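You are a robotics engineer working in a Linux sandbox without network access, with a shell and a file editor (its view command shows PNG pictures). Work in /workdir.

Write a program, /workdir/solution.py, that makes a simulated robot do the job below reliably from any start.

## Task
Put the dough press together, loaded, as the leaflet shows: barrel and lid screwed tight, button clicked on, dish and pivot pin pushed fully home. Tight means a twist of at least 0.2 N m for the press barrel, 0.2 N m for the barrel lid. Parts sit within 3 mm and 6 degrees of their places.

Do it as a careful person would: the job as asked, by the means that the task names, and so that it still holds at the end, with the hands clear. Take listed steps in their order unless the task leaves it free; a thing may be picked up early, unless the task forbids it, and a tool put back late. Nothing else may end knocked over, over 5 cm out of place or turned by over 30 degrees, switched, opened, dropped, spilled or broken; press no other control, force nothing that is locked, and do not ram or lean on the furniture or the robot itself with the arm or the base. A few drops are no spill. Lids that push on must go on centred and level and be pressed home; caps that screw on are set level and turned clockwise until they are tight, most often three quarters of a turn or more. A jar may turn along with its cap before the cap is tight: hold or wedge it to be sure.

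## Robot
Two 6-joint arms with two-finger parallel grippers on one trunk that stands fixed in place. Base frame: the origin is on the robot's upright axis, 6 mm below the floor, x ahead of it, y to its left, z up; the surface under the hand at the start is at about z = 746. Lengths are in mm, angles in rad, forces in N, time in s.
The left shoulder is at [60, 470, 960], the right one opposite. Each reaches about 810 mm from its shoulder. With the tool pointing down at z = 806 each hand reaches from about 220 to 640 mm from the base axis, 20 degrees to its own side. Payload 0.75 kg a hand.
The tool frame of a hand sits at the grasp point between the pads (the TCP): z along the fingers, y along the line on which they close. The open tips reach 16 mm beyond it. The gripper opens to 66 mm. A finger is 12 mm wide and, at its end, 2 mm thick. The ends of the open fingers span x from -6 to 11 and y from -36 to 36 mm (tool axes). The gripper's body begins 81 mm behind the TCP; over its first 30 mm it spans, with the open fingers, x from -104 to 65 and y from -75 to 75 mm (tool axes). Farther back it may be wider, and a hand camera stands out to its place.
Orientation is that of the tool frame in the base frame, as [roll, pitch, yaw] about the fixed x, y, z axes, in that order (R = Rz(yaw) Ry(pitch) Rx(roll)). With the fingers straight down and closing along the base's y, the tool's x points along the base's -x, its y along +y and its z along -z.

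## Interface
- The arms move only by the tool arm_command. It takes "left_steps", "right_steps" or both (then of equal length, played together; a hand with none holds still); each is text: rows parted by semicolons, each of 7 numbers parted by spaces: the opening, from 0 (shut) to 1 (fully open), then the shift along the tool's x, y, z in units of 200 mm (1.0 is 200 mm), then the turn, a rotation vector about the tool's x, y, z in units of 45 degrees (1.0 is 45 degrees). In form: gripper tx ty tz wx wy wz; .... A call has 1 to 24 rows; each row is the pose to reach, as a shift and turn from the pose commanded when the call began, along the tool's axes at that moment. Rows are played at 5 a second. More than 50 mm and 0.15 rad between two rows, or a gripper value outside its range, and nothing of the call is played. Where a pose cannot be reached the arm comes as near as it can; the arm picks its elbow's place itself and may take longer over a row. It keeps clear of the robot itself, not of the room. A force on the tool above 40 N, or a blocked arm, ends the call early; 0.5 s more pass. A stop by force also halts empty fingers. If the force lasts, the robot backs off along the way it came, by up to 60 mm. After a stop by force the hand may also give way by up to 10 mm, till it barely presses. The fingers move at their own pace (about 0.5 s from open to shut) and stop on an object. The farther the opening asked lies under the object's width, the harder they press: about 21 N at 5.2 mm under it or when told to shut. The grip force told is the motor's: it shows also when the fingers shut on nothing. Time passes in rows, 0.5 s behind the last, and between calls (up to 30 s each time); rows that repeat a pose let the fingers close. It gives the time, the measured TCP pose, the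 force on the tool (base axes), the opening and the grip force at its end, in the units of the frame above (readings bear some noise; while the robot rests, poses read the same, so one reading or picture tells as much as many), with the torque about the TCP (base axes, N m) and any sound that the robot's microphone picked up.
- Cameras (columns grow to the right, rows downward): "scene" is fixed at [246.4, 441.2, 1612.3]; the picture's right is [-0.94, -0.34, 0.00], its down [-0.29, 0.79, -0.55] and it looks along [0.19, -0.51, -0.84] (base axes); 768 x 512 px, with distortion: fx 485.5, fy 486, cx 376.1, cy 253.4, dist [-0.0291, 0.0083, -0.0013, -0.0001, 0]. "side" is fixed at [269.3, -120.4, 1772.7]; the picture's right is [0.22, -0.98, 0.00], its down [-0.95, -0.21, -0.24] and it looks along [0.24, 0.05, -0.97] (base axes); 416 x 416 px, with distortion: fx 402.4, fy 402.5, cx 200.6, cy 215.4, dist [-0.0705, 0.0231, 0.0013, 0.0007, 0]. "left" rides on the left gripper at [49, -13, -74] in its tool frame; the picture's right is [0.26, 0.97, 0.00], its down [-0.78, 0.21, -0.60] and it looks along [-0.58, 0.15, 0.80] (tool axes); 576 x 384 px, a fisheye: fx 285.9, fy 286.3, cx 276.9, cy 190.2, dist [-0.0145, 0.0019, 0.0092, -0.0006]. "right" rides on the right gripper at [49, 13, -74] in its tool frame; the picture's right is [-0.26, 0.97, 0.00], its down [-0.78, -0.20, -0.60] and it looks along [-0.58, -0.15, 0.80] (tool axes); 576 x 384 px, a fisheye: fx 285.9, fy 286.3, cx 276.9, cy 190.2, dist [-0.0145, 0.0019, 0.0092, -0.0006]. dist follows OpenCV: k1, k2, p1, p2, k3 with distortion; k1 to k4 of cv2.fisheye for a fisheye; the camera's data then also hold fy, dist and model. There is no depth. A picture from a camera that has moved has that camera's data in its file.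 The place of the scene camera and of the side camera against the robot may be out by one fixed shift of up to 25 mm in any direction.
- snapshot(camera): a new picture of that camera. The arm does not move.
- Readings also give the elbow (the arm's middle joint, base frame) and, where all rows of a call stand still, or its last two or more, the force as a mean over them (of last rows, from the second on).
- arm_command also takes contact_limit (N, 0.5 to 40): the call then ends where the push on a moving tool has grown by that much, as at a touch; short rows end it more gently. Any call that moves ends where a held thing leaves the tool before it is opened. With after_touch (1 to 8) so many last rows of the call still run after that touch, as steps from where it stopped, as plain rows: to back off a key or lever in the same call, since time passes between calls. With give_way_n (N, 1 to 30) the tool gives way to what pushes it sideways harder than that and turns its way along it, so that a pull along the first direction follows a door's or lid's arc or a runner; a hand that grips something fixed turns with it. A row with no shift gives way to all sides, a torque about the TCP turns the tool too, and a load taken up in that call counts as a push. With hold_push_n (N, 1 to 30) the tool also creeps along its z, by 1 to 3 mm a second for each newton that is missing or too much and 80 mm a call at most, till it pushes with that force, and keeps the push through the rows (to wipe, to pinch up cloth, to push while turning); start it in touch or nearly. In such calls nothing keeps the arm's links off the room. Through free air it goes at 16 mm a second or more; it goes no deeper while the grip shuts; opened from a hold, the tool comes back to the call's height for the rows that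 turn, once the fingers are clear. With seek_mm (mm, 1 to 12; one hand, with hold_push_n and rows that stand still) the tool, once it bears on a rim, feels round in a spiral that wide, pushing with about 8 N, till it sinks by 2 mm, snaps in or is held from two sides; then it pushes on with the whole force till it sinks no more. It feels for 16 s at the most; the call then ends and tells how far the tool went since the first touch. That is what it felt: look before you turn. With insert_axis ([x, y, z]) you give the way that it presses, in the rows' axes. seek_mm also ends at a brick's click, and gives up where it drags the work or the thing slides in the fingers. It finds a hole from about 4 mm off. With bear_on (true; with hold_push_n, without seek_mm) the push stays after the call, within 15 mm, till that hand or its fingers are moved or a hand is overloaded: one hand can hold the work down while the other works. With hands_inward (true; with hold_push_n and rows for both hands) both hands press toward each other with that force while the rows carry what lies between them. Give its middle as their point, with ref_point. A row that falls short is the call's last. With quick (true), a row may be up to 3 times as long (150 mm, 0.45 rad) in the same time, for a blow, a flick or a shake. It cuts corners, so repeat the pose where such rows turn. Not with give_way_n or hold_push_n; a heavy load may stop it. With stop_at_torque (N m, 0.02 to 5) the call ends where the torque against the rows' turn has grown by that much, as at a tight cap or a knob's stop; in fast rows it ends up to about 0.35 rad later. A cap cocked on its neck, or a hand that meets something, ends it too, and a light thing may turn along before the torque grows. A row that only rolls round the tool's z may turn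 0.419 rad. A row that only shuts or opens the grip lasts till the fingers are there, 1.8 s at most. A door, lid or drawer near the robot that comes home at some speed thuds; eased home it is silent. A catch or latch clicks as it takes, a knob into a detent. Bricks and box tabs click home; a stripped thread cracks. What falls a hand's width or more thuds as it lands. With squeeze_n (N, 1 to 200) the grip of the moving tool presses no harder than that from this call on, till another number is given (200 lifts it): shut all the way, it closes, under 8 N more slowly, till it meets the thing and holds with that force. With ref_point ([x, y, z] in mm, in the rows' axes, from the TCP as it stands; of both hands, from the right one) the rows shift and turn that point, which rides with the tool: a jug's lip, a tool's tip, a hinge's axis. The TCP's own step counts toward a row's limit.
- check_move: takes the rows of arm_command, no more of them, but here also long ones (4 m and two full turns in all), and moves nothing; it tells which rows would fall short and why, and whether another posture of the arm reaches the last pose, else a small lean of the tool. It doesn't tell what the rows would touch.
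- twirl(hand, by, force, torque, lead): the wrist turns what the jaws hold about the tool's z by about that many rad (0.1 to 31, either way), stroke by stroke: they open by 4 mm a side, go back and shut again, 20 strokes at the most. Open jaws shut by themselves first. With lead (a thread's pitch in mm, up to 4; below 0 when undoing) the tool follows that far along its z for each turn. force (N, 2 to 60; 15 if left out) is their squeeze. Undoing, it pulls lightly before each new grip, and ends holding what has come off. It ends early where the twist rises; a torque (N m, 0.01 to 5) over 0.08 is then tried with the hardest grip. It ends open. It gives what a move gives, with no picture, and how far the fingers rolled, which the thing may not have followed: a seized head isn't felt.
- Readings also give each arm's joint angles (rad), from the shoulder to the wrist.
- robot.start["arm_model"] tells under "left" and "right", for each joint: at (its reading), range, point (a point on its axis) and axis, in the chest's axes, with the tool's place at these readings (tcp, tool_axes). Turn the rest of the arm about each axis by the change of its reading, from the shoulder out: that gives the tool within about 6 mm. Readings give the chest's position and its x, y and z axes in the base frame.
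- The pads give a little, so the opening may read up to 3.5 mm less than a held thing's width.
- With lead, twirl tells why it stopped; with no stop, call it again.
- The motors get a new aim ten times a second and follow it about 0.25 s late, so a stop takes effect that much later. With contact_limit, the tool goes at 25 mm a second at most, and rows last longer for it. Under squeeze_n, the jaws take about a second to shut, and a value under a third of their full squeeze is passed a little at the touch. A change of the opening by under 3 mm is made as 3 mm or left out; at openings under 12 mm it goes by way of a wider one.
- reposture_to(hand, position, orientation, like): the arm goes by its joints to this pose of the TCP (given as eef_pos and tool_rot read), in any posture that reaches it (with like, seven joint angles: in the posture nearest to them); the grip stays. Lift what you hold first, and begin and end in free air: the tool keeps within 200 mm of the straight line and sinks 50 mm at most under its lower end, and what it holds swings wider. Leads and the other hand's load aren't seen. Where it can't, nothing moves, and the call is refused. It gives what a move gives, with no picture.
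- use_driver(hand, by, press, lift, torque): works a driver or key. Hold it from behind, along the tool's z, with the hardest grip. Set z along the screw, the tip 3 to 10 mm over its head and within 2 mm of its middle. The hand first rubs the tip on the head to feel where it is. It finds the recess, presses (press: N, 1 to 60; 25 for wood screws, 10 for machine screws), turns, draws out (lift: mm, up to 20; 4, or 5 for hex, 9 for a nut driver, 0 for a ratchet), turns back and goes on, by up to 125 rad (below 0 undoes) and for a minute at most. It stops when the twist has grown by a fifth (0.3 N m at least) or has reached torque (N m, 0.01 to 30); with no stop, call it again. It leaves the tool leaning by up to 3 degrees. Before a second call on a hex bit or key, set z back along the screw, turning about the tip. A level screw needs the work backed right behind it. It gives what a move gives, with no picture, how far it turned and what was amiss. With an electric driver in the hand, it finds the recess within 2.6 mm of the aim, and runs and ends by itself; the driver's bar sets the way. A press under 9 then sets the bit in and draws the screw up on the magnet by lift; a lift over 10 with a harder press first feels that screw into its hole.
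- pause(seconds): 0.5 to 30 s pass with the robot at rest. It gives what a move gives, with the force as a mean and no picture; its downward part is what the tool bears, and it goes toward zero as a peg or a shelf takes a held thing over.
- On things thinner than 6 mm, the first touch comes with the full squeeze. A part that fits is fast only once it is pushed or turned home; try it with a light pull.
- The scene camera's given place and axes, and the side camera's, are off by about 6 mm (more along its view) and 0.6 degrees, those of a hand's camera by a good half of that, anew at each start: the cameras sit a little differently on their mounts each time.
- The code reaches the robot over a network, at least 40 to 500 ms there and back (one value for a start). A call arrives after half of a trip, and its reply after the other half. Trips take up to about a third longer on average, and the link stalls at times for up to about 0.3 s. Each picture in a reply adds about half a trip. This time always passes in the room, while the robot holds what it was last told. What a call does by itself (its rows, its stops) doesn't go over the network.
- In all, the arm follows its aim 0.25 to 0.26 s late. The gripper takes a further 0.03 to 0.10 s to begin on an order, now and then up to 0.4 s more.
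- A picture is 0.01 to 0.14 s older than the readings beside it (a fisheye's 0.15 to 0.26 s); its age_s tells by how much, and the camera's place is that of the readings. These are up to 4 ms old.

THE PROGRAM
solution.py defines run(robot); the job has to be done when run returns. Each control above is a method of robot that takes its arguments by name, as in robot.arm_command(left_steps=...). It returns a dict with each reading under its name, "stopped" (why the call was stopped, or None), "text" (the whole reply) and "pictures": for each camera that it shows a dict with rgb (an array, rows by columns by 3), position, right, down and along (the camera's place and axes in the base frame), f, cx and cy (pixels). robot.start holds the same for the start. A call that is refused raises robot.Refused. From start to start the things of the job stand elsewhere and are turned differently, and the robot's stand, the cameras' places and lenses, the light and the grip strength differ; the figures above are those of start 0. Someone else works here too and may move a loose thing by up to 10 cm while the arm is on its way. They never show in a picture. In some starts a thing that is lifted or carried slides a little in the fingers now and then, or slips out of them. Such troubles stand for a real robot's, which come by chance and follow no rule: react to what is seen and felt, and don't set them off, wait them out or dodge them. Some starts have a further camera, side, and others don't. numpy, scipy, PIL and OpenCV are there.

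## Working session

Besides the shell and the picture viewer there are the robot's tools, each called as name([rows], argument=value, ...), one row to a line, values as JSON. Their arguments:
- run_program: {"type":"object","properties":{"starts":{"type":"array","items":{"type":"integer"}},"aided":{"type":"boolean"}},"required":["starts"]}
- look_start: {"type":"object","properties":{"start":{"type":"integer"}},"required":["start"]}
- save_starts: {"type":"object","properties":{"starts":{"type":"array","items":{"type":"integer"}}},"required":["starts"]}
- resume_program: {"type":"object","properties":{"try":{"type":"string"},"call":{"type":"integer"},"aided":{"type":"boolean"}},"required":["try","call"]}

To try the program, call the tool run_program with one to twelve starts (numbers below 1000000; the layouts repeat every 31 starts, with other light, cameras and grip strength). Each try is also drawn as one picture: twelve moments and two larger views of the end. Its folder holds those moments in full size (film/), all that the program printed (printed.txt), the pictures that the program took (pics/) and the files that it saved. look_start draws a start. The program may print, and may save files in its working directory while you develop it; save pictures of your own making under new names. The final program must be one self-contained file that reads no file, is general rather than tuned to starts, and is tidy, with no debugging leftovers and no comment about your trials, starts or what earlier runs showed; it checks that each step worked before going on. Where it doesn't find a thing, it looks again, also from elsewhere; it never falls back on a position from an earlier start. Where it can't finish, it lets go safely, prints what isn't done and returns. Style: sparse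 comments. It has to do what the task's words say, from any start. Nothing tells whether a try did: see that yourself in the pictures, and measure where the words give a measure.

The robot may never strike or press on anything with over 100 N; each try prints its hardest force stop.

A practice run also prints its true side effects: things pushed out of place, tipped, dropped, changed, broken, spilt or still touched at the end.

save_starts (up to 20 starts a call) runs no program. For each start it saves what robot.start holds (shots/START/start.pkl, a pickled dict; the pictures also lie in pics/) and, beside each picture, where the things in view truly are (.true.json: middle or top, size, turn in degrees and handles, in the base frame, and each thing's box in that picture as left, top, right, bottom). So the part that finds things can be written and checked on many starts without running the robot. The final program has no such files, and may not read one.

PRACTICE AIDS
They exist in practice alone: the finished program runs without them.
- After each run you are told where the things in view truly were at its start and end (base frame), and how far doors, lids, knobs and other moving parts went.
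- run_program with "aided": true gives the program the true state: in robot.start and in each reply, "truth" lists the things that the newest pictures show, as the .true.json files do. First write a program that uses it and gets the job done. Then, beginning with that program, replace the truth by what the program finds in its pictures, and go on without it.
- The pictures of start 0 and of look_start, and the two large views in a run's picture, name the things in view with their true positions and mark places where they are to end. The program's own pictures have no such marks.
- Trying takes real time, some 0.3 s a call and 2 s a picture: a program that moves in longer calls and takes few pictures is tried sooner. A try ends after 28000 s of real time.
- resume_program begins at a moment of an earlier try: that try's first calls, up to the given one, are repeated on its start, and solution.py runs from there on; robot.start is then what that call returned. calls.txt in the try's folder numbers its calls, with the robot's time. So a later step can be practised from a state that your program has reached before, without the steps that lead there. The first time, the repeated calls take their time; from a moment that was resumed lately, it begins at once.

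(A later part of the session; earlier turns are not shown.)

```bash
cd /workdir; wc -l runs/070_start134/out.txt; cut -c1-220 runs/070_start134/out.txt | tail -150
```

```text
687 runs/070_start134/out.txt
265 glide right [263.39 -23.19 777.63] miss [ 0.1   0.1  -0.79] [-0.23 -0.07 -0.04] F [0.9 0.3 2.9] [0.   0.17 0.14] w 66.10 
266 grip right 0 55.40 20.70 
267 glide right [274.94 -23.18 821.13] miss [-0.39  0.2  -1.09] [-0.21  0.5   0.03] F [ 2.1  2.2 -7.5] [-0.04  0.03  0.09] w 55.40 
268   held barrel score 0.84 0.59 n 348 moved [-0.38 -0.02 -0.98] [ 0.01 -0.54 -0.01]
270 travel right [392.12  25.07 900.27] q [ 1.24  0.73  1.28 -1.07  1.02 -1.37] vias 2 miss [ 0.53  1.31 -0.2 ] w 55.40 
271 glide right [392.12  25.07 884.27] miss [ 0.16  0.61 -1.62] [-0.23  0.23  0.07] F [0.4 2.9 0.9] [-0.1   0.04 -0.15] w 55.40 
272   held barrel score 0.93 0.62 n 377 moved [-0.03  0.   -0.02] [-0.01 -0.02 -0.02]
272   fit ['stand'] score 0.90 n 114 moved [-0.64 -0.42  0.82] [ 0.1   0.02 -0.17]
273 glide right [391.54  24.42 880.11] miss [-0.08  0.65 -1.42] [ 0.02  0.1  -0.24] F [ 0.2  1.7 -0.6] [-0.02  0.06 -0.07] w 55.40 
274   held barrel score 0.91 0.62 n 368 moved [-0.03  0.   -0.  ] [-0.01 -0.01 -0.01]
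274   fit ['stand'] score 0.90 n 116 moved [-0.74 -0.45  0.49] [ 0.11  0.03 -0.2 ]
275 glide right [391.47  24.38 874.79] miss [-0.1  -0.71  0.9 ] [ 0.03 -0.02 -0.14] F [-0.4  1.7  0.3] [-0.1   0.02 -0.16] w 55.40 
276 glide right [391.47  24.38 872.79] miss [ 0.19  0.33 -0.2 ] [-0.01 -0.13  0.11] F [-3.  -7.1  0. ] [-0.03  0.05 -0.09] w 55.40 
276 TRUE barrel [  0.2   0.8 121. ] yaw -83 tilt 0 [ 83. 159.]
277 glide right [391.46  24.42 866.59] miss [-0.49  0.26  0.6 ] [-0.17 -0.13  0.13] F [-3.6 -7.5 -1.1] [-0.06 -0.01 -0.2 ] w 55.40 
277 feed 14.40 [-0.39  0.13  0.  ] [0. 0. 0.]
277 TRUE barrel [ -0.1  -0.2 115. ] yaw -83 tilt 0 [ 77. 154.]
278 glide right [391.46  24.42 861.19] miss [-0.21  1.31  4.4 ] [ 0.21 -0.31  0.26] F [-1.1 -0.9 -0.6] [-0.16  0.02 -0.2 ] w 55.40 
278 feed 12.80 [0.02 1.46 0.  ] [0. 0. 0.]
278 TRUE barrel [ -0.7   1.1 114. ] yaw -83 tilt 0 [ 75. 152.]
279 glide right [391.46  24.42 859.59] miss [-0.21  1.45  3.19] [ 0.21 -0.31  0.39] F [-1.1 -1.3  0.6] [-0.15  0.04 -0.16] w 55.40 
279 feed 9.99 [0.03 1.61 0.  ] [0. 0. 0.]
279 TRUE barrel [ -0.7   1.1 111. ] yaw -83 tilt 0 [ 73. 149.]
280 glide right [391.46  24.42 856.78] miss [-0.12  1.37  4.31] [ 0.25 -0.43  0.22] F [1.2 2.1 0.5] [-0.17  0.07 -0.11] w 55.40 
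280 feed 8.31 [0.21 1.56 0.  ] [0. 0. 0.]
280 TRUE barrel [ -0.7   1.1 109. ] yaw -83 tilt 0 [ 71. 147.]
281 STOP stopped in row 2 (right hand): the force on the tool passed its limit at 40 N (the readings are from after the stop); the commanded pose is now the measured one
281 TROUBLE Stopped('the right arm stopped: stopped in row 2 (right hand): the force on the tool passed its limit at 40 N (the readings are from after the stop); the commanded pose is now the measured one') screw_barrel_
282 glide left [380.   440.   977.15] miss [ 0.78 -0.69  4.24] [-0.32 -0.7  -0.22] F [ 3.1 -0.7 -3.9] [-0.04  0.06  0.  ] w 66.10 
283 glide right [392.12  25.07 884.27] miss [ -0.21  -0.65 -22.83] [-1.33  0.37  0.43] F [  9.7  19.  -19.8] [ 0.38 -0.02  0.15] w 55.10 
283 ASIDE barrel right -> [265.   -45.   775.85] cost 3.85
285 STOP stopped in row 5 (right hand): the force on the tool passed its limit at 40 N (the readings are from after the stop); the commanded pose is now the measured one
285 TROUBLE Stopped('the right arm stopped: stopped in row 5 (right hand): the force on the tool passed its limit at 40 N (the readings are from after the stop); the commanded pose is now the measured one') back_off>put_
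286 glide left [380.   440.   977.15] miss [ 0.68 -0.29  4.66] [-0.27 -0.82  0.01] F [ 0.3 -0.3  2.5] [-0.04 -0.03 -0.03] w 66.10 
286 ASIDE barrel right -> [265.   -45.   775.85] cost 3.85
288 STOP stopped in row 5 (right hand): the force on the tool passed its limit at 40 N (the readings are from after the stop); the commanded pose is now the measured one
288 TROUBLE Stopped('the right arm stopped: stopped in row 5 (right hand): the force on the tool passed its limit at 40 N (the readings are from after the stop); the commanded pose is now the measured one') back_off>put_
289 glide left [380.   440.   977.15] miss [ 1.87 -0.45  3.69] [-0.28 -1.22 -0.01] F [1.  1.  3.8] [ 0.01  0.21 -0.01] w 66.10 
289 ASIDE barrel right -> [265.   -45.   775.85] cost 3.85
291 STOP stopped in row 5 (right hand): the force on the tool passed its limit at 40 N (the readings are from after the stop); the commanded pose is now the measured one
291 TROUBLE Stopped('the right arm stopped: stopped in row 5 (right hand): the force on the tool passed its limit at 40 N (the readings are from after the stop); the commanded pose is now the measured one') back_off>put_
292 glide left [380.   440.   977.15] miss [ 0.01 -0.53  2.99] [ 0.   -0.72 -0.01] F [0.7 0.3 0.9] [-0.12 -0.2   0.03] w 66.10 
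292 ASIDE barrel right -> [265.   -45.   775.85] cost 3.85
294 STOP stopped in row 17 (right hand): the held thing left the tool; the commanded pose is now the measured one
294 TROUBLE Stopped('the right arm stopped: stopped in row 17 (right hand): the held thing left the tool; the commanded pose is now the measured one') back_off>put_by>set_down>travel>follow>send
295 glide left [380.   440.   977.15] miss [-0.41 -1.2   2.75] [-0.21 -0.59 -0.1 ] F [0.3 0.3 1. ] [ 0.07 -0.07  0.03] w 66.10 
297 travel right [ 380.   -440.    977.15] q [ 0.1  -0.2   2.08  0.02  1.06  0.11] vias 1 miss [-2.01  1.13 -0.97] w 0.00 
299 travel left [244.73  38.82 924.46] q [-1.39  0.27  1.85  0.82  0.87 -1.57] vias 0 miss [-0.21 -1.45  1.27] w 66.10 
300   fit ['stand'] score 0.42 n 186 moved [-43.72 -52.85  -4.17] [ 1.45  1.55 10.  ]
300   calibration 1.10 [-1.82  0.21 -0.09  3.28 -2.06 -2.8   0.   -0.02  0.38  0.35  0.08 -0.07 -0.23 -0.   -0.1  -0.02] [ 392.37   25.1   747.15 -127.74]
301 travel left [382.01 159.58 924.46] q [-0.5   0.2   1.95 -0.91  0.82  1.64] vias 0 miss [-0.29  1.13 -2.22] w 66.10 
302   fit ['stand'] score 0.63 n 395 moved [-45.56 -52.84   0.62] [ 0.23  0.13 10.73]
302   calibration 3371.93 [-1.82  0.21 -0.09  3.28 -2.06 -2.8   0.   -0.02  0.38  0.35  0.08 -0.07 -0.23 -0.   -0.1  -0.02] [ 392.37   25.1   747.15 -127.74]
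303 travel left [ 376.28  120.35 1026.46] q [-0.8   0.21  1.43 -0.07  1.26  1.2 ] vias 0 miss [-2.3   0.18 -0.22] w 66.10 
304   fit ['stand'] score 0.60 n 428 moved [-44.98 -53.23  -0.2 ] [-0.06 -0.07 10.57]
304   calibration 2610.90 [-1.82  0.21 -0.09  3.28 -2.06 -2.8   0.   -0.02  0.38  0.35  0.08 -0.07 -0.23 -0.   -0.1  -0.02] [ 392.37   25.1   747.15 -127.74]
305 travel left [ 300.    150.   1042.15] q [-0.92  0.08  1.53 -0.    1.47 -0.3 ] vias 0 miss [-0.59  0.23 -0.04] w 66.10 
306   fit ['stand'] score 0.77 n 201 moved [-0.85 -3.51 -0.75] [-0.44 -0.1  -2.26]
306   fit ['stand'] score 0.62 n 199 moved [ -1.32 -12.79 -43.59] [-0.51 -0.45 -2.24]
306   fit ['stand'] score 0.79 n 255 moved [ 0.91 -2.86 -0.8 ] [-0.58  0.25 -2.33]
306   fit ['stand'] score 0.51 n 231 moved [  5.15 -17.27 -64.63] [ 1.07 -1.74 -1.71]
306   fit ['stand'] score 0.43 n 202 moved [-7.24  3.89 22.23] [1.39 0.93 2.88]
306   fit ['stand'] score 0.76 n 198 moved [19.13 -8.42 -0.68] [-0.38 -0.14  2.76]
306   fit ['stand'] score 0.59 n 178 moved [  7.02  -8.44 -16.56] [-2.12 -0.36  2.47]
306   fit ['stand'] score 0.78 n 253 moved [16.98 -8.82 -0.65] [-0.57  0.29  2.65]
307 travel left [380.   440.   977.15] q [-0.09 -0.19  2.08 -0.01  1.11 -0.08] vias 0 miss [-1.8  -2.31 -2.2 ] w 66.10 
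308 travel right [ 300.   -150.   1042.15] q [0.94 0.07 1.54 0.01 1.42 0.33] vias 0 miss [-2.16 -2.87 -1.99] w 0.00 
309   fit ['stand'] score 0.30 n 236 moved [ 2.72 -0.06  3.48] [-1.44 -2.21 -2.72]
309   fit ['stand'] score 0.49 n 155 moved [ 8.81 -7.9  51.68] [ 1.36  0.23 -2.82]
309   fit ['stand'] score 0.49 n 336 moved [ 5.5   1.04 -0.1 ] [ 0.18 -1.01 -2.74]
309   fit ['stand'] score 0.29 n 191 moved [ 9.66 20.91 -4.62] [ 0.78 -4.21 -3.84]
309   fit ['stand'] score 0.32 n 254 moved [24.52 11.89  4.42] [-3.11 -1.39 -2.91]
309   fit ['stand'] score 0.38 n 201 moved [31.69 24.85  4.58] [ 0.17  3.48 -2.33]
309   fit ['stand'] score 0.49 n 326 moved [27.27 13.28 -0.43] [-0.22 -0.4  -2.49]
309   fit ['stand'] score 0.27 n 185 moved [ 1.51  4.91 22.75] [-0.15  0.5  -2.64]
310 travel right [ 380.   -440.    977.15] q [ 0.1  -0.2   2.08  0.02  1.06  0.11] vias 0 miss [-1.07 -0.83 -2.31] w 0.00 
311 travel left [ 330.    300.   1042.15] q [-0.54 -0.19  1.84 -0.04  1.42  0.08] vias 0 miss [-1.45 -1.32 -2.29] w 66.10 
312   fit ['stand'] score 0.25 n 138 moved [ 11.92   3.93 -14.39] [-1.44  2.34  0.75]
312   fit ['stand'] score 0.20 n 169 moved [  2.27 -16.99  10.1 ] [ 1.24 -1.64  1.09]
312   fit ['stand'] score 0.19 n 133 moved [ 3.59 -0.39 -2.8 ] [0.87 0.41 0.21]
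312   fit ['stand'] score 0.18 n 141 moved [ 10.11 -12.42  -2.6 ] [-1.37  3.59  1.86]
312   fit ['stand'] score 0.18 n 196 moved [  6.51   4.27 -12.88] [1.49 1.61 3.58]
312   fit ['stand'] score 0.17 n 178 moved [ -4.37   7.45 -28.78] [-3.57  4.43  4.2 ]
312   fit ['stand'] score 0.20 n 185 moved [ -5.25 -10.41  30.02] [-1.45  4.19  2.52]
312   fit ['stand'] score 0.20 n 188 moved [ -6.01  14.19 -11.4 ] [-0.75 -1.32  0.38]
313 travel left [380.   440.   977.15] q [-0.09 -0.19  2.08 -0.01  1.11 -0.08] vias 0 miss [ 0.4   0.51 -0.29] w 66.10 
314 travel right [ 330.   -300.   1042.15] q [ 0.55 -0.2   1.85  0.04  1.38 -0.05] vias 0 miss [-2.01 -2.21 -2.48] w 0.00 
315   fit ['stand'] score 0.30 n 321 moved [ 2.97 -1.62  4.31] [-0.4  -1.71 -2.66]
315   fit ['stand'] score 0.36 n 225 moved [ 12.03 -14.54  27.12] [ 2.89  5.94 -1.37]
315   fit ['stand'] score 0.47 n 336 moved [ 4.13  0.83 -0.39] [-0.52  0.5  -2.26]
315   fit ['stand'] score 0.39 n 255 moved [ 19.11  -1.48 -17.11] [-6.56  0.44 -0.65]
315   fit ['stand'] score 0.25 n 217 moved [ 0.74  2.23 -1.74] [-0.31 -0.7  -0.22]
315   fit ['stand'] score 0.33 n 153 moved [ 6.09  3.34 27.45] [-5.65 -1.5   1.02]
315   fit ['stand'] score 0.26 n 170 moved [ 2.05 -0.19  4.23] [1.23 1.02 3.  ]
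315   fit ['stand'] score 0.26 n 157 moved [ 7.63 12.83  0.16] [ 1.24 -2.68 -5.71]
316 travel right [ 380.   -440.    977.15] q [ 0.1  -0.2   2.08  0.02  1.06  0.11] vias 0 miss [-0.53  0.44 -0.39] w 0.00 
317 travel left [ 330.    300.   1042.15] q [-0.57 -0.18  1.83  0.02  1.44 -0.57] vias 0 miss [-1.57  2.34  0.91] w 66.10 
318   fit ['stand'] score 0.83 n 181 moved [-1.73 -2.5   0.2 ] [-0.76  0.39 -1.92]
318   fit ['stand'] score 0.81 n 186 moved [-21.6   13.06  24.87] [-5.96 -3.34 -1.35]
318   fit ['stand'] score 0.82 n 258 moved [-1.13 -0.46  2.26] [-0.58  0.94 -1.85]
318   fit ['stand'] score 0.49 n 128 moved [-11.95 -11.89 -19.79] [-1.95  2.77 -1.96]
318   fit ['stand'] score 0.16 n 185 moved [  5.63  -0.74 -11.82] [-1.5   1.17 -2.84]
318   fit ['stand'] score 0.18 n 203 moved [ -0.93   4.11 -35.22] [-2.37 -2.23 -2.22]
318   fit ['stand'] score 0.14 n 173 moved [-3.48  2.76 -3.01] [-1.65  0.83 -0.26]
318   fit ['stand'] score 0.14 n 168 moved [ 10.16 -18.43   0.07] [1.62 5.57 0.77]
319 travel left [380.   440.   977.15] q [-0.09 -0.19  2.08 -0.01  1.11 -0.08] vias 0 miss [ 0.3  -0.28  0.5 ] w 66.10 
320 travel right [ 330.   -300.   1042.15] q [ 0.59 -0.19  1.84 -0.01  1.39  0.6 ] vias 0 miss [-1.27 -0.12 -1.76] w 0.00 
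321   fit ['stand'] score 0.40 n 236 moved [ 13.07  16.57 -24.08] [-4.14  2.77 -4.07]
321   fit ['stand'] score 0.34 n 169 moved [ 0.59 15.01  5.43] [-0.91  3.75 -1.66]
321   fit ['stand'] score 0.36 n 201 moved [ 4.12  5.76 -7.36] [-0.92  7.16 -1.04]
321   fit ['stand'] score 0.58 n 361 moved [ 3.32 17.34 -0.76] [-0.14  0.27 -2.41]
321   fit ['stand'] score 0.33 n 166 moved [-4.89 -1.82  3.94] [-0.8   3.56  3.23]
321   fit ['stand'] score 0.33 n 187 moved [ -4.24  -9.79 -10.63] [-0.84  4.64  3.49]
321   fit ['stand'] score 0.58 n 361 moved [-6.64 -1.23 -0.75] [-0.13  0.28  2.54]
321   fit ['stand'] score 0.40 n 238 moved [  6.34  -2.29 -26.  ] [-3.94  2.86  1.04]
322 travel right [ 380.   -440.    977.15] q [ 0.1  -0.2   2.08  0.02  1.06  0.11] vias 0 miss [-0.61  2.25 -1.61] w 0.00 
323 travel left [ 270.    250.   1042.15] q [-0.77 -0.23  1.89 -0.07  1.43  0.47] vias 0 miss [-1.48 -1.46 -0.36] w 66.10 
324   fit ['stand'] score 0.42 n 269 moved [ 2.36 -4.47 -0.78] [-0.8   0.56  2.56]
324   fit ['stand'] score 0.32 n 343 moved [ -9.37  -9.62 -19.99] [0.47 1.12 2.47]
324   fit ['stand'] score 0.58 n 527 moved [ 0.03 -4.34 -0.54] [-0.17 -0.05  2.66]
324   fit ['stand'] score 0.38 n 320 moved [-17.56   5.2   12.14] [-3.55 -6.74  3.79]
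324   fit ['stand'] score 0.37 n 324 moved [-0.24 -3.48  6.87] [-3.61 -7.36 -1.37]
324   fit ['stand'] score 0.42 n 268 moved [ 15.71 -11.58  -0.42] [-0.81  0.65 -2.53]
324   fit ['stand'] score 0.35 n 315 moved [-3.45 -0.93 18.15] [-6.72 -3.77 -2.16]
324   fit ['stand'] score 0.58 n 525 moved [ 17.47 -10.69  -0.46] [-0.16 -0.05 -2.32]
325 travel left [380.   440.   977.15] q [-0.09 -0.19  2.08 -0.01  1.11 -0.08] vias 0 miss [-0.39  1.42 -1.28] w 66.10 
326 travel right [ 270.   -250.   1042.15] q [ 0.78 -0.24  1.89  0.08  1.39 -0.44] vias 0 miss [ 1.37 -2.19 -0.12] w 0.00 
327   fit ['stand'] score 0.16 n 177 moved [ 3.2  -0.56 -2.34] [-0.64  3.24  1.07]
327   fit ['stand'] score 0.20 n 206 moved [22.98 -8.07 -6.98] [-1.04  2.32  4.38]
327   fit ['stand'] score 0.17 n 168 moved [ 0.16  0.54 -8.5 ] [ 1.12 -4.26  1.3 ]
327   fit ['stand'] score 0.16 n 205 moved [ 9.09 -9.25  1.02] [0.96 0.73 3.02]
327   fit ['stand'] score 0.21 n 208 moved [ 4.06 -0.26  1.16] [-5.7   2.65 -2.26]
327   fit ['stand'] score 0.19 n 186 moved [-14.53   8.69  -7.83] [ 0.48 -2.78 -1.  ]
327   fit ['stand'] score 0.17 n 199 moved [-9.86 -4.69  4.48] [-0.08  3.59 -1.04]
327   fit ['stand'] score 0.18 n 173 moved [ 0.28 11.53 -8.86] [-5.05  3.   -0.26]
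327 TROUBLE Trouble('the stand is not to be seen') take_stock>find_stand
328 glide left [380.   440.   977.15] miss [-0.78  1.43 -1.99] [0.03 0.21 0.11] F [-3.6  0.4 -1.7] [-0.03  0.02  0.01] w 66.10 
329 glide right [ 270.   -250.   1042.15] miss [-0.29 -0.17  0.77] [ 0.16 -0.13  0.07] F [ 2.8  2.3 -0.8] [-0.12  0.18  0.02] w 0.00 
330 travel right [ 380.   -440.    977.15] q [ 0.1  -0.2   2.08  0.02  1.06  0.11] vias 0 miss [-1.24 -0.27 -1.08] w 0.00 
331 FINAL
331 TRUE stand [346.85 -25.79 748.  ] -62.00 tilt 0
331 TRUE dish [  0.2 -21.4  24. ] yaw 0 tilt 0 [15. 32.]
331 TRUE die [ 0.3  0.  73. ] yaw -172 tilt 0 [65. 80.]
331 TRUE barrel [  0.3   0.  106. ] yaw 145 tilt 0 [ 68. 144.]
331 TRUE dough [-163.1  355.3   25. ] yaw -32 tilt 0 [ 5. 45.]
331 TRUE plunger [  82.7 -102.7   29. ] yaw -152 tilt 0 [ 1. 58.]
331 TRUE lid [197.2  38.   10. ] yaw -32 tilt 0 [ 1. 20.]
331 TRUE button [-54.8 301.1   9. ] yaw -66 tilt 0 [ 0. 17.]
331 TRUE lever [278.8 117.   12. ] yaw -10 tilt 2 [-6. 29.]
331 TRUE pin [193.1 -88.9  14. ] yaw 0 tilt 90 [ 3. 26.]
```

```bash
cd /workdir; cat src/e_arm.py src/j_handling.py
```

```text
# ---------------------------------------------------------------- one arm

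LOWEST = np.array([-3, -1.75, .36, -3, -1.78, -3])
HIGHEST = np.array([3, 1.218, 3, 3, 2.14, 3])
FLANGE = shift(199.7) @ ry(np.pi / 2)
# Rough masses along the arm: the link that carries each, its place there, its weight in N.
WEIGHTS = ((1, (30, 0, 150), 8), (2, (150, 0, 0), 9), (3, (0, 0, 0), 3), (5, (75, 0, 8), 8))
AT_PADS = [(5, (211, 0, 0), 1)]
DEAD_BAND = np.array([2.1, 6.8, 5.8, 2.7, 2.9, 2.7])
SAG, SLACK = np.array([0, -2.53, 0, -13, -7, 0]), np.array([0, -1.8, -5.9, 0, 0, 0])
GIVE = np.array([5.7, 3.7, 3, 12, 12, 0])


def aimed(point, azimuth, tilt, roll=0.):
    """A tool pose that points down, then leans by tilt to point along the azimuth."""
    return frame(rz(azimuth) @ ry(np.pi - tilt) @ rz(roll), point)


class Arm:
    """Joint vectors are in the motors' terms; poses are true ones, as far as calibrated."""

    def __init__(self, robot, side):
        self.robot, self.side, self.sign = robot, side, 1 if side == 'right' else -1
        self.shoulder = np.array([60, -470. * self.sign, 960])
        self.errors = np.zeros(16)
        self.opening, self.held, self.hold, self.grasp, self.haven = OPEN, None, None, None, None
        self.burden, self.heard, self.stops = 0, '', []
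        self.take(robot.start)
        self.order = self.aim = self.q
        self.sense, self.bias, self.free, self.adrift = np.zeros(6), np.zeros((2, 6)), True, True
        self.picture = Picture(robot.start['pictures'][side])
        self.mount = inv(self.links(self.q)[-1]) @ self.picture.pose

    def links(self, q):
        chain = [frame(rz(q[0]), self.shoulder)]
        for step in (ry(q[1]), frame(ry(q[2] - np.pi / 2), (59.55, 0, 300)), frame(rx(q[3]), (300, 0, 0)),
                     ry(q[4]), rx(q[5]), FLANGE):
            chain.append(chain[-1] @ step)
        return chain

    def loads(self, q, weights=WEIGHTS, pull=-UP):
        """The torque of the weights on each joint in N m."""
        chain, (x, y, z), torque = np.array(self.links(q)), pull, np.zeros(6)
        across = chain[range(6), :3, (2, 1, 1, 0, 1, 0)] @ np.array([(0, z, -y), (-z, 0, x), (y, -x, 0)])
        for link, spot, weight in weights:
            torque[:link + 1] += weight / 1000 * ((place(chain[link], spot) - chain[:link + 1, :3, 3]) * across[:link + 1]).sum(1)
        return torque

    def bend(self, q, errors):
        return .01 * (errors[:6] + np.r_[0, errors[6:10], 0] * self.loads(q))

    def tool(self, q=None, errors=None):
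        q, errors = self.q if q is None else q, self.errors if errors is None else errors
        return self.links(q + self.bend(q, errors))[-1] @ twist(errors[10:] * TWIST_UNITS)

    def camera(self, q=None):
        return self.tool(q) @ self.mount

    def inverse(self, poses, flip=1):
        """Joint angles for poses of the ideal arm, elbow up; not numbers beyond its reach."""
        wrist = poses[..., :3, 3] - 199.7 * poses[..., :3, 2] - self.shoulder
        x, y, z = wrist[..., 0], wrist[..., 1], wrist[..., 2]
        upper, offset = np.hypot(59.55, 300), np.arctan2(59.55, 300)
        cosine = (x * x + y * y + z * z - upper ** 2 - 300 ** 2) / (600 * upper)
        elbow, waist = np.arccos(np.where(abs(cosine) < 1, cosine, np.nan)), np.arctan2(y, x)
        pitch = np.arctan2(np.hypot(x, y), z) - np.arctan2(300 * np.sin(elbow), upper + 300 * cosine) - offset
        M = flip * ry(np.pi / 2 - pitch - elbow - offset) @ rz(-waist) @ poses @ ry(-np.pi / 2)
        return np.stack([waist, pitch, elbow + offset, np.arctan2(M[..., 1, 0], -M[..., 2, 0]),
                         flip * np.arccos(np.clip(flip * M[..., 0, 0], -1, 1)), np.arctan2(M[..., 0, 1], M[..., 0, 2])], -1)

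    def solve(self, pose):
        """Joint angles that bring the true tool to the pose; None where that cannot be."""
        q = self.inverse(pose @ inv(twist(self.errors[10:] * TWIST_UNITS)))
        q = q - self.bend(q - .01 * self.errors[:6], self.errors)
        return q if ((q > LOWEST) & (q < HIGHEST)).all() and q[4] > .2 else None

    def reach(self, pose):
        q = self.solve(pose)
        if q is None:
            raise Trouble(f'a pose is beyond the {self.side} arm')
        return q

    def stuck_at(self, tools):
        """How often the arm was stopped near each tool pose."""
        return sum(norm((tools - stop) * [2, 2, 2, 1 / 80], axis=(-2, -1)) < 1 for stop in self.stops)

    def bearing(self, point):
        return np.arctan2(point[1] - self.shoulder[1], point[0] - self.shoulder[0])

    def take(self, reply):
        def reading(name):
            return np.array(reply[f'{self.side}_{name}'], float)

        q = np.delete(reading('joint angles'), 2) * [self.sign, 1, 1, self.sign, 1, self.sign]
        finer = self.inverse(frame(Rotation.from_euler('xyz', reading('tool_rot')).as_matrix(), reading('eef_pos')), np.sign(q[4]))
        self.q = finer if abs(finer - q).max() < .003 else q
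        self.width, self.torque = float(reading('gripper_width')), -reading('moment') @ self.links(q)[-1][:3, 2]
        self.heard += reply.get('heard') or ''
        self.force = reading('contact_force')
        self.moment = reading('moment')  #D
        self.reply = reply  #D

    def restart(self, q):
        """Goes to the joint angles by an absolute order, on which the relative rows then build."""
        pose = self.links(q)[-1]
        like = np.insert(q * [self.sign, 1, 1, self.sign, 1, self.sign], 2, 0)
        self.take(self.robot.reposture_to(hand=self.side, position=pose[:3, 3].tolist(), like=like.tolist(),
                                          orientation=Rotation.from_matrix(pose[:3, :3]).as_euler('xyz').tolist()))
        self.order, self.aim, self.sense, self.free, self.adrift = q, self.q, np.zeros(6), True, False

    def recover(self):
        """A stop leaves the standing order unknown; this sets it anew."""
        if self.adrift:
            self.restart(self.q + self.lag(self.q, np.zeros(6)))

    def send(self, orders, **options):
        """Plays joint orders as rows, adding rows in between where they lie too far apart."""
        rows, last = [], self.order
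        for order in orders:
            for count in itertools.count(1):
                poses = [self.links(q)[-1] for q in np.linspace(last, order, count + 1)]
                steps = np.array([untwist(inv(a) @ b) for a, b in zip(poses, poses[1:])])
                if norm(steps[:, :3], axis=1).max() < 47 and norm(steps[:, 3:], axis=1).max() < .145:
                    break
            rows += zip(np.linspace(last, order, count + 1)[1:], poses[1:])
            last = order
        for start in range(0, len(rows), 24):
            part, origin = rows[start:start + 24], inv(self.links(self.order)[-1])
            table = [np.r_[self.opening / OPEN, untwist(origin @ pose) / np.repeat([200, np.pi / 4], 3)] for _, pose in part]
            text = ';'.join(' '.join(f'{value:.6f}' for value in row) for row in table)
            before = self.q  #D
            reply = self.robot.arm_command(**{self.side + '_steps': text}, **options)
            self.take(reply)
            self.order = part[-1][0]
            LOG.append(('move', self.side, before, np.array([o for o, _ in part]), self.q, {k: v for k, v in reply.items() if k != 'pictures'}))  #D
            if reply['stopped'] or 'out of reach' in reply['text']:
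                note('STOP', sound(reply))  #D
                for arm in (self, self.partner):
                    arm.take(reply)
                    arm.order, arm.aim, arm.free, arm.adrift = arm.q, arm.q, True, True
                if not reply['stopped'] or 'force' in reply['stopped']:
                    self.stops.append(self.tool())
                raise Stopped(f'the {self.side} arm stopped: {reply["stopped"] or "out of reach"}')

    def lag(self, q, sense):
        """How far each joint stays behind its order, for the sense in which it last moved."""
        loads, extra = self.loads(q), self.burden * self.loads(q, AT_PADS)
        band = DEAD_BAND + [0, 1.41 * abs(loads[1] + extra[1]), 0, 0, 0, 0]
        learnt = (self.bias[0] * (1 - sense) + self.bias[1] * (1 + sense)) / 2
        return (band * sense + SAG * loads - GIVE * extra + SLACK) / 1000 + learnt

    def follow(self, path, learn=0., push=0 * UP, **options):
        """Runs through joint vectors, leading each joint by its lag and for a push in N; in free air it learns from what is left."""
        orders, last = [], self.q if self.free else self.aim
        for q in path:
            moves = abs(q - last) > np.array([.6, 2, 1.5, 1.5, 1.5, 2]) / 1000
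            self.sense = np.where(moves, np.sign(q - last), self.sense)
            last = np.where(moves, q, last)
            orders.append(np.minimum(q + self.lag(q, self.sense) + GIVE * self.loads(q, AT_PADS, push) / 1000, HIGHEST))
        self.aim, self.free = path[-1], learn > 0
        self.send(orders + orders[-1:], **options)
        share = np.array([self.sense <= 0, self.sense >= 0]) * .7 + .3
        self.bias = np.clip(self.bias + learn * share * np.clip(self.aim - self.q, -.01, .01), -.02, .02)

    def line(self, start, end, pace):
        """Joint vectors along a straight line, pace mm apart; None where it leaves the reach."""
        length = max(norm(end[:3, 3] - start[:3, 3]), 100 * norm(untwist(inv(start) @ end)[3:]))
        path = [self.solve(between(start, end, t)) for t in np.linspace(0, 1, 2 + int(length / pace))[1:]]
        return None if any(q is None for q in path) or abs(np.diff([self.aim] + path, axis=0)).max() > 1 else path

    def glide(self, pose, pace=8, learn=0., push=0 * UP):
        """Goes straight to the pose, and tells by how much the tool misses it."""
        path = self.line(self.tool(self.q if self.free else self.aim), pose, pace)
        if path is None:
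            raise Trouble(f'a pose is beyond the {self.side} arm')
        self.follow(path, learn, push)
        miss = self.tool()[:3, 3] - pose[:3, 3]
        note('glide', self.side, pose[:3, 3], 'miss', miss, deg(untwist(self.tool() @ inv(pose))[3:]), 'F', self.force, self.moment, 'w', self.width, sound(self.reply))  #D
        return miss

    def jab(self, by, rows):
        """Darts by the shift for so many rows, and back."""
        self.follow([self.reach(moved(self.tool(self.aim), by))] * rows + [self.aim])

    def settle(self, pose, pace=4):
        """Glides to a pose in free air, and corrects what is left."""
        for _ in range(3):
            if norm(self.glide(pose, pace, .6)) < 1.8:
                break

    def grip(self, opening, squeeze=200):
        self.opening = opening
        self.send([self.order] * (3 if opening else 5 if squeeze > 30 else 12), squeeze_n=squeeze)
        note('grip', self.side, opening, self.width, self.reply[self.side + '_finger_force'], sound(self.reply))  #D

    def relax(self):
        """Takes back whatever the arm pushes or pulls with."""
        self.aim, self.free, self.burden = self.q, True, 0
        self.send([self.q + self.lag(self.q, self.sense * .6)])
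# ---------------------------------------------------------------- picking up and setting down

HOVER = 45
MOST_LOAD = 13.5  # N m that a shoulder can still raise
HOLDERS = {DOUGH: SAUCER, PIN: CRADLE}
MOVABLE = (DISH, DIE, BARREL, PLUNGER, LID, BUTTON, LEVER)
FEELERS = [0 * UP, 0 * UP, *circle(5, 1.4)[[0, 2, 4, 1, 3]], *circle(7, 2.8)[[0, 3, 6, 2, 5, 1, 4]], 0 * UP, 0 * UP]
SIDESTEPS = (1.4, -1.4, 2.7, -2.7, .5, -.7)


def above(tools, height=HOVER):
    """Tool poses raised along their pads."""
    return moved(tools, unit(UP - tools[..., :3, 1] * tools[..., 2:3, 1]) * height)


def strain(arm, tools):
    """How awkward each tool pose is for the arm: more so near where it got stuck, infinitely at its limits."""
    q = arm.inverse(tools) - .01 * arm.errors[:6]
    within = ((q > [-2.9, -1.7, .52, -2.9, .28, -2.85]) & (q < [2.9, 1.205, 2.9, 2.9, 2.08, 2.85])).all(-1)
    within &= (tools[..., 2, 2] < -.4) & (abs(tools[..., 2, 1]) < .8)
    over = np.maximum(abs(q[..., 1:]) * [1, -1, 1, -1, 1] + [-1.1, .95, -.8, .6, -2.3], 0) ** 2 @ [150, 6, 1, 5, 2]
    leaning = np.arccos(np.minimum(-tools[..., 2, 2], 1)) ** 2 + 8 * tools[..., 2, 1] ** 2
    return np.where(within, leaning + over + .05 * abs(q[..., 5]) + 3 * arm.stuck_at(tools), np.inf)


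def blindness(bench, arm, tool, thing, grasp):
    """A cost that rises where the camera sees little of the press past the fingers."""
    near = [(finger_solids(thing.width), inv(arm.mount)), (thing.shape, inv(grasp @ arm.mount))]
    count = len(Outline(arm.picture, bench.press, inv(tool @ arm.mount) @ bench.stand, near).points)
    return (60 / count) ** 2 if count > 40 else 30 - count / 4


def best_tool(bench, arm, thing, grasp, poses, way=None):
    """The cost and the tool pose that suit the grasp best, for the thing in any of the poses; way holds offsets to pass."""
    tools, obstacles, best = np.array(poses) @ grasp, bench.poses([thing]), (np.inf, None)
    passed = np.array([tools, above(tools)]) if way is None else moved(tools, way[:, None])
    openings = [thing.opening, OPEN] if way is None else [thing.opening] * len(way)
    costs, touched = strain(arm, passed).max(0), [thing, HOLDERS.get(thing), *bench.fitted]
    tips = (tools[:, 2, :3] @ finger_points(thing.opening).T).min(1) + tools[:, 2, 3]
    costs[tips < place(poses[0], thing.points)[:, 2].min() - .8] = np.inf
    weight = thing.weight * all(grasp is not drag for drag in thing.drags)
    for i in np.argsort(costs):
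        if costs[i] >= best[0]:
            break
        on_table, postures = way is None and tools[i, 2, 3] < bench.table + 60, [arm.solve(tool) for tool in passed[:, i]]
        gap = min(bench.clearance(arm, q, opening, {**obstacles, thing: tool @ inv(grasp)}, touched, tips=on_table)
                  for q, tool, opening in zip(postures, passed[:, i], openings))
        if gap > 3:
            load = max(arm.loads(q)[1] + weight * arm.loads(q, AT_PADS)[1] for q in postures) if weight > 1 else 0
            cost = costs[i] + 2 * max(1 - gap / 16, 0) ** 2 + 3 * max(load + .9 - MOST_LOAD, 0) ** 2
            if way is not None and cost < best[0]:
                cost += blindness(bench, arm, moved(tools[i], way[:2].mean(0)), thing, grasp)
            if load < MOST_LOAD and cost < best[0]:
                best = cost, tools[i]
    return best


def grips(bench, thing, pose, grasps=None):
    """All ways to take the thing at the pose, as cost, arm, grasp and tool pose; the cheapest first."""
    found = []
    for arm, grasp in itertools.product(bench.arms, grasps or thing.grasps):
        cost, tool = best_tool(bench, arm, thing, grasp, pose @ thing.twins)
        if tool is not None:
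            found.append((cost, arm, grasp, tool))
    return sorted(found, key=first)


def take_hold(bench, thing, arm, grasp, tool):
    """Looks closely and grips; gives the tool pose."""
    arm.opening = OPEN
    bench.travel(arm, above(tool))
    for height in (HOVER - 6, HOVER - 12):
        planned = bench.loose[thing]
        fit = find_near(View(bench, arm), thing, planned, 6)
        if fit.score < .5:
            raise Trouble(f'the {thing.name} is not where it was')
        bench.loose[thing], change = fit.world, (fit.world - planned)[:3, 3]
        tool = moved(tool, change) if thing.spins_at(planned) else fit.world @ inv(planned) @ tool
        arm.opening = thing.opening
        arm.glide(above(tool, height), 4, .6)
        if norm(change) < 8:
            break
    arm.glide(above(tool, 8), 8, .6)
    arm.glide(tool, 4, .1)
    arm.grip(0, thing.squeeze)
    if not thing.fills(arm.width):
        raise Trouble(f'the grip missed the {thing.name}')
    arm.hold, arm.grasp = inv(grasp), grasp
    if thing is DIE:
        arm.hold = arm.hold @ rz(heading(inv(tool @ arm.hold) @ fit.world))
    return tool


def feed(arm, tool, way, tip, enough, inside=0, lead=6, push=0):
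    """Advances the held part till its tip is enough mm short of where the tool pose puts it, or rests nearer than inside.

    Where it catches sooner, it tries beside and a little harder. Tells whether it got there.
    """
    def offset():
        miss = place((arm.tool() - tool) @ arm.hold, tip)
        return -miss @ way, miss - (miss @ way) * way

    feelers, run_up = (np.outer(SIDESTEPS, np.cross(UP, way)), (9, 2)) if arm.held is LEVER else (place(swing(UP, way), FEELERS), [3])
    deepest, aside, trim, catches = offset()[0], np.zeros(3), np.zeros(3), []
    while deepest > enough:
        harder = min(1 + len(catches) / 8, 1.5)
        arm.glide(moved(tool, aside + trim - way * (max(deepest, enough + 1) - lead * harder)), 2, push=way * push * harder ** 2)
        short, beside = offset()
        note('feed', short, beside, aside); tell(arm.held)  #D
        if short > max(deepest - 1.5, enough):
            tries = sum(catch < short + 3 for catch in catches)
            if short < inside or tries >= len(feelers) or len(catches) > 25:
                return short < inside
            catches.append(min(deepest, short))
            trim = np.clip(trim + .6 * (aside - beside), -2.5, 2.5)
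            aside = feelers[tries]
            for back in run_up:
                arm.glide(moved(tool, aside + trim - way * (short + back)), 3)
        deepest = min(deepest, short)
    return True


def pick(bench, thing, arm, grasp, tool):
    """Lifts the thing; where it does not come up, it is put back and counts as heavier."""
    tool = take_hold(bench, thing, arm, grasp, tool)
    arm.held, arm.burden, pose = thing, thing.weight, bench.loose.pop(thing)
    try:
        free = pose[2, 3] < bench.table + 60 or feed(arm, above(tool), UP, thing.middle, HOVER - 20)
        if free and arm.glide(above(tool), 10, .5)[2] > -20:
            return View(bench, arm).find_held(.4)
    except Stopped:
        if not thing.fills(arm.width):
            raise
    bench.loose[thing], thing.weight = pose, thing.weight + .6
    arm.glide(tool)
    release(arm, thing.opening)
    raise Trouble(f'the {thing.name} cannot be lifted')


def release(arm, opening, way=None):
    """Eases off, opens and draws back."""
    arm.relax()
    arm.grip(min(OPEN, max(opening, arm.width + 8)))
    arm.held, tool = None, arm.tool()
    for share in (1, .8, .6, .3):
        arm.haven = above(tool, share * HOVER) if way is None else moved(tool, share * way)
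        if arm.solve(arm.haven) is not None:
            arm.glide(arm.haven, 10, .3)
            return


def carrying(arm, pose):
    """The tool pose that brings the held thing to the pose."""
    return pose @ rz(heading(arm.grasp @ arm.hold) if arm.held.twins is SPINS else 0) @ inv(arm.hold)


def set_down(bench, arm, pose):
    thing, tool = arm.held, carrying(arm, pose)
    bench.travel(arm, shift(z=HOVER) @ tool)
    arm.glide(shift(z=8) @ tool, 10, .6)
    for depth in (3, 6, 9):
        if arm.glide(shift(z=-depth) @ tool, 3)[2] > 1.5:
            break
    bench.loose[thing] = tool @ arm.hold
    release(arm, thing.opening)


def room_around(things, points):
    return np.min([footprint_gap(thing, pose, points).min(-1) for thing, pose in things], axis=0)


def free_spots(bench, thing, zones, towards):
    """Poses on the table in which the thing keeps clear of the others and of the zones; near and roomy ones first."""
    grid, spots = np.array(list(itertools.product(range(250, 620, 15), range(-330, 430, 15), [bench.table]))), []
    for pose in (SPINS[:1] if thing.spins_at(thing.rests[0]) else SPINS[::2]) @ thing.rests[0]:
        corners = place(pose, thing.points)
        points = grid[:, None] + corners[np.unique((corners[:, :2] / 12).round(), axis=0, return_index=True)[1]]
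        room = room_around([*bench.poses([thing]).items(), *zones], points)
        costs = norm(grid[:, :2] - towards, axis=1) + 5 * np.maximum(38 - room, 0)
        costs[(room < 14) | (PLATFORM.gap(points).min(1) < 12) | (bench.ground.gap(points).max(1) > 8)] = np.inf
        while costs.min() < np.inf:
            spots.append((costs.min(), moved(pose, grid[costs.argmin()])))
            costs[norm(grid - grid[costs.argmin()], axis=1) < 28] = np.inf
    return [pose for _, pose in sorted(spots, key=first)]


def find_spot(bench, thing, takes, zones, towards, onward=None):
    """Chooses a grip and a free spot from which the thing can be taken up once the stand is placed; onward prices that next grip."""
    def cheapest(bench, options, spot):
        best = np.inf, None, None
        for option in options:
            if option[0] < best[0]:
                cost, tool = best_tool(bench, option[1], thing, option[2], spot @ thing.twins)
                best = min(best, (cost + option[0], option, tool), key=first)
        return best

    plans, retakes = [], sorted(((onward(*grip) if onward else 0, *grip) for grip in itertools.product(bench.arms, thing.grasps)), key=first)
    future = bench.supposing(dict(zones).get(LANE, bench.stand))
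    for spot in free_spots(bench, thing, zones, towards)[:400]:
        later, _, _ = cheapest(future, retakes, spot)
        cost, take, goal = cheapest(bench, takes * int(later < np.inf), spot)
        if cost < np.inf:
            plans.append((cost + later + .15 * len(plans), take, goal @ inv(take[2])))
            if min(map(first, plans)) < 1.5 + .5 * len(plans):
                break
    if onward and not plans:
        return find_spot(bench, thing, takes, zones, towards)
    if not plans:
        raise Blocked(f'no place to move the {thing.name} to')
    note('ASIDE', thing.name, min(plans, key=first)[1][1].side, '->', min(plans, key=first)[2][:3, 3], 'cost', min(plans, key=first)[0])  #D
    return min(plans, key=first)[1:]


def set_aside(bench, thing, *wishes):
    takes = grips(bench, thing, bench.loose[thing])
    if not takes:
        raise Blocked(f'the {thing.name} is out of reach')
    (_, arm, grasp, tool), spot = find_spot(bench, thing, takes, *wishes)
    pick(bench, thing, arm, grasp, tool)
    set_down(bench, arm, spot)


def draw_nearer(bench, thing):
    """Slides a thing out from where it cannot be lifted, after clearing its way."""
    pose, plans = bench.loose[thing], []
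    takes = grips(bench, thing, pose, thing.drags)[:6]
    for step in np.concatenate([circle(12, length) for length in (35, 70, 110, 160)]) if takes else ():
        swept = place(pose, thing.points) + np.linspace(0, step, 8)[:, None]
        gaps = {other: footprint_gap(other, at, swept).min(1) for other, at in bench.poses([thing]).items()}
        near = [other for other, gap in gaps.items() if gap.min() < min(12, gap[0] - 1)]
        if all(other in MOVABLE and other in bench.loose for other in near) and bench.ground.gap(swept[-1]).max() < 8:
            cleared = bench.supposing(bench.stand, near)
            later = min([grip[0] for grip in grips(cleared, thing, moved(pose, step))] + [20 + step[0] / 10]) + 4 * len(near)
            for _, arm, grasp, tool in takes:
                cost = sum(best_tool(cleared, arm, thing, grasp, [moved(tool @ inv(grasp), step * share)])[0] for share in (0, .5, 1))
                plans.append((cost / 3 + later + (2 * abs(step @ tool[:3, 1]) + norm(step)) / 150, arm, grasp, tool, step, near))
    cost, arm, grasp, tool, step, near = min(plans, key=first, default=[np.inf] * 6)
    if cost == np.inf:
        raise Blocked(f'the {thing.name} is out of reach')
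    note('DRAW', thing.name, arm.side, step, 'cost', cost)  #D
    for other in near:
        zones = [(thing, moved(pose, step * share + margin)) for share in (0, .5, 1) for margin in circle(4, 20)]
        set_aside(bench, other, zones + [(LANE, bench.stand)], bench.loose[other][:2, 3])
    tool = take_hold(bench, thing, arm, grasp, tool)
    miss = arm.glide(moved(tool, step + UP), 6)
    bench.loose[thing] = moved(bench.loose[thing], step + miss * [1, 1, 0])
    release(arm, thing.opening)
```

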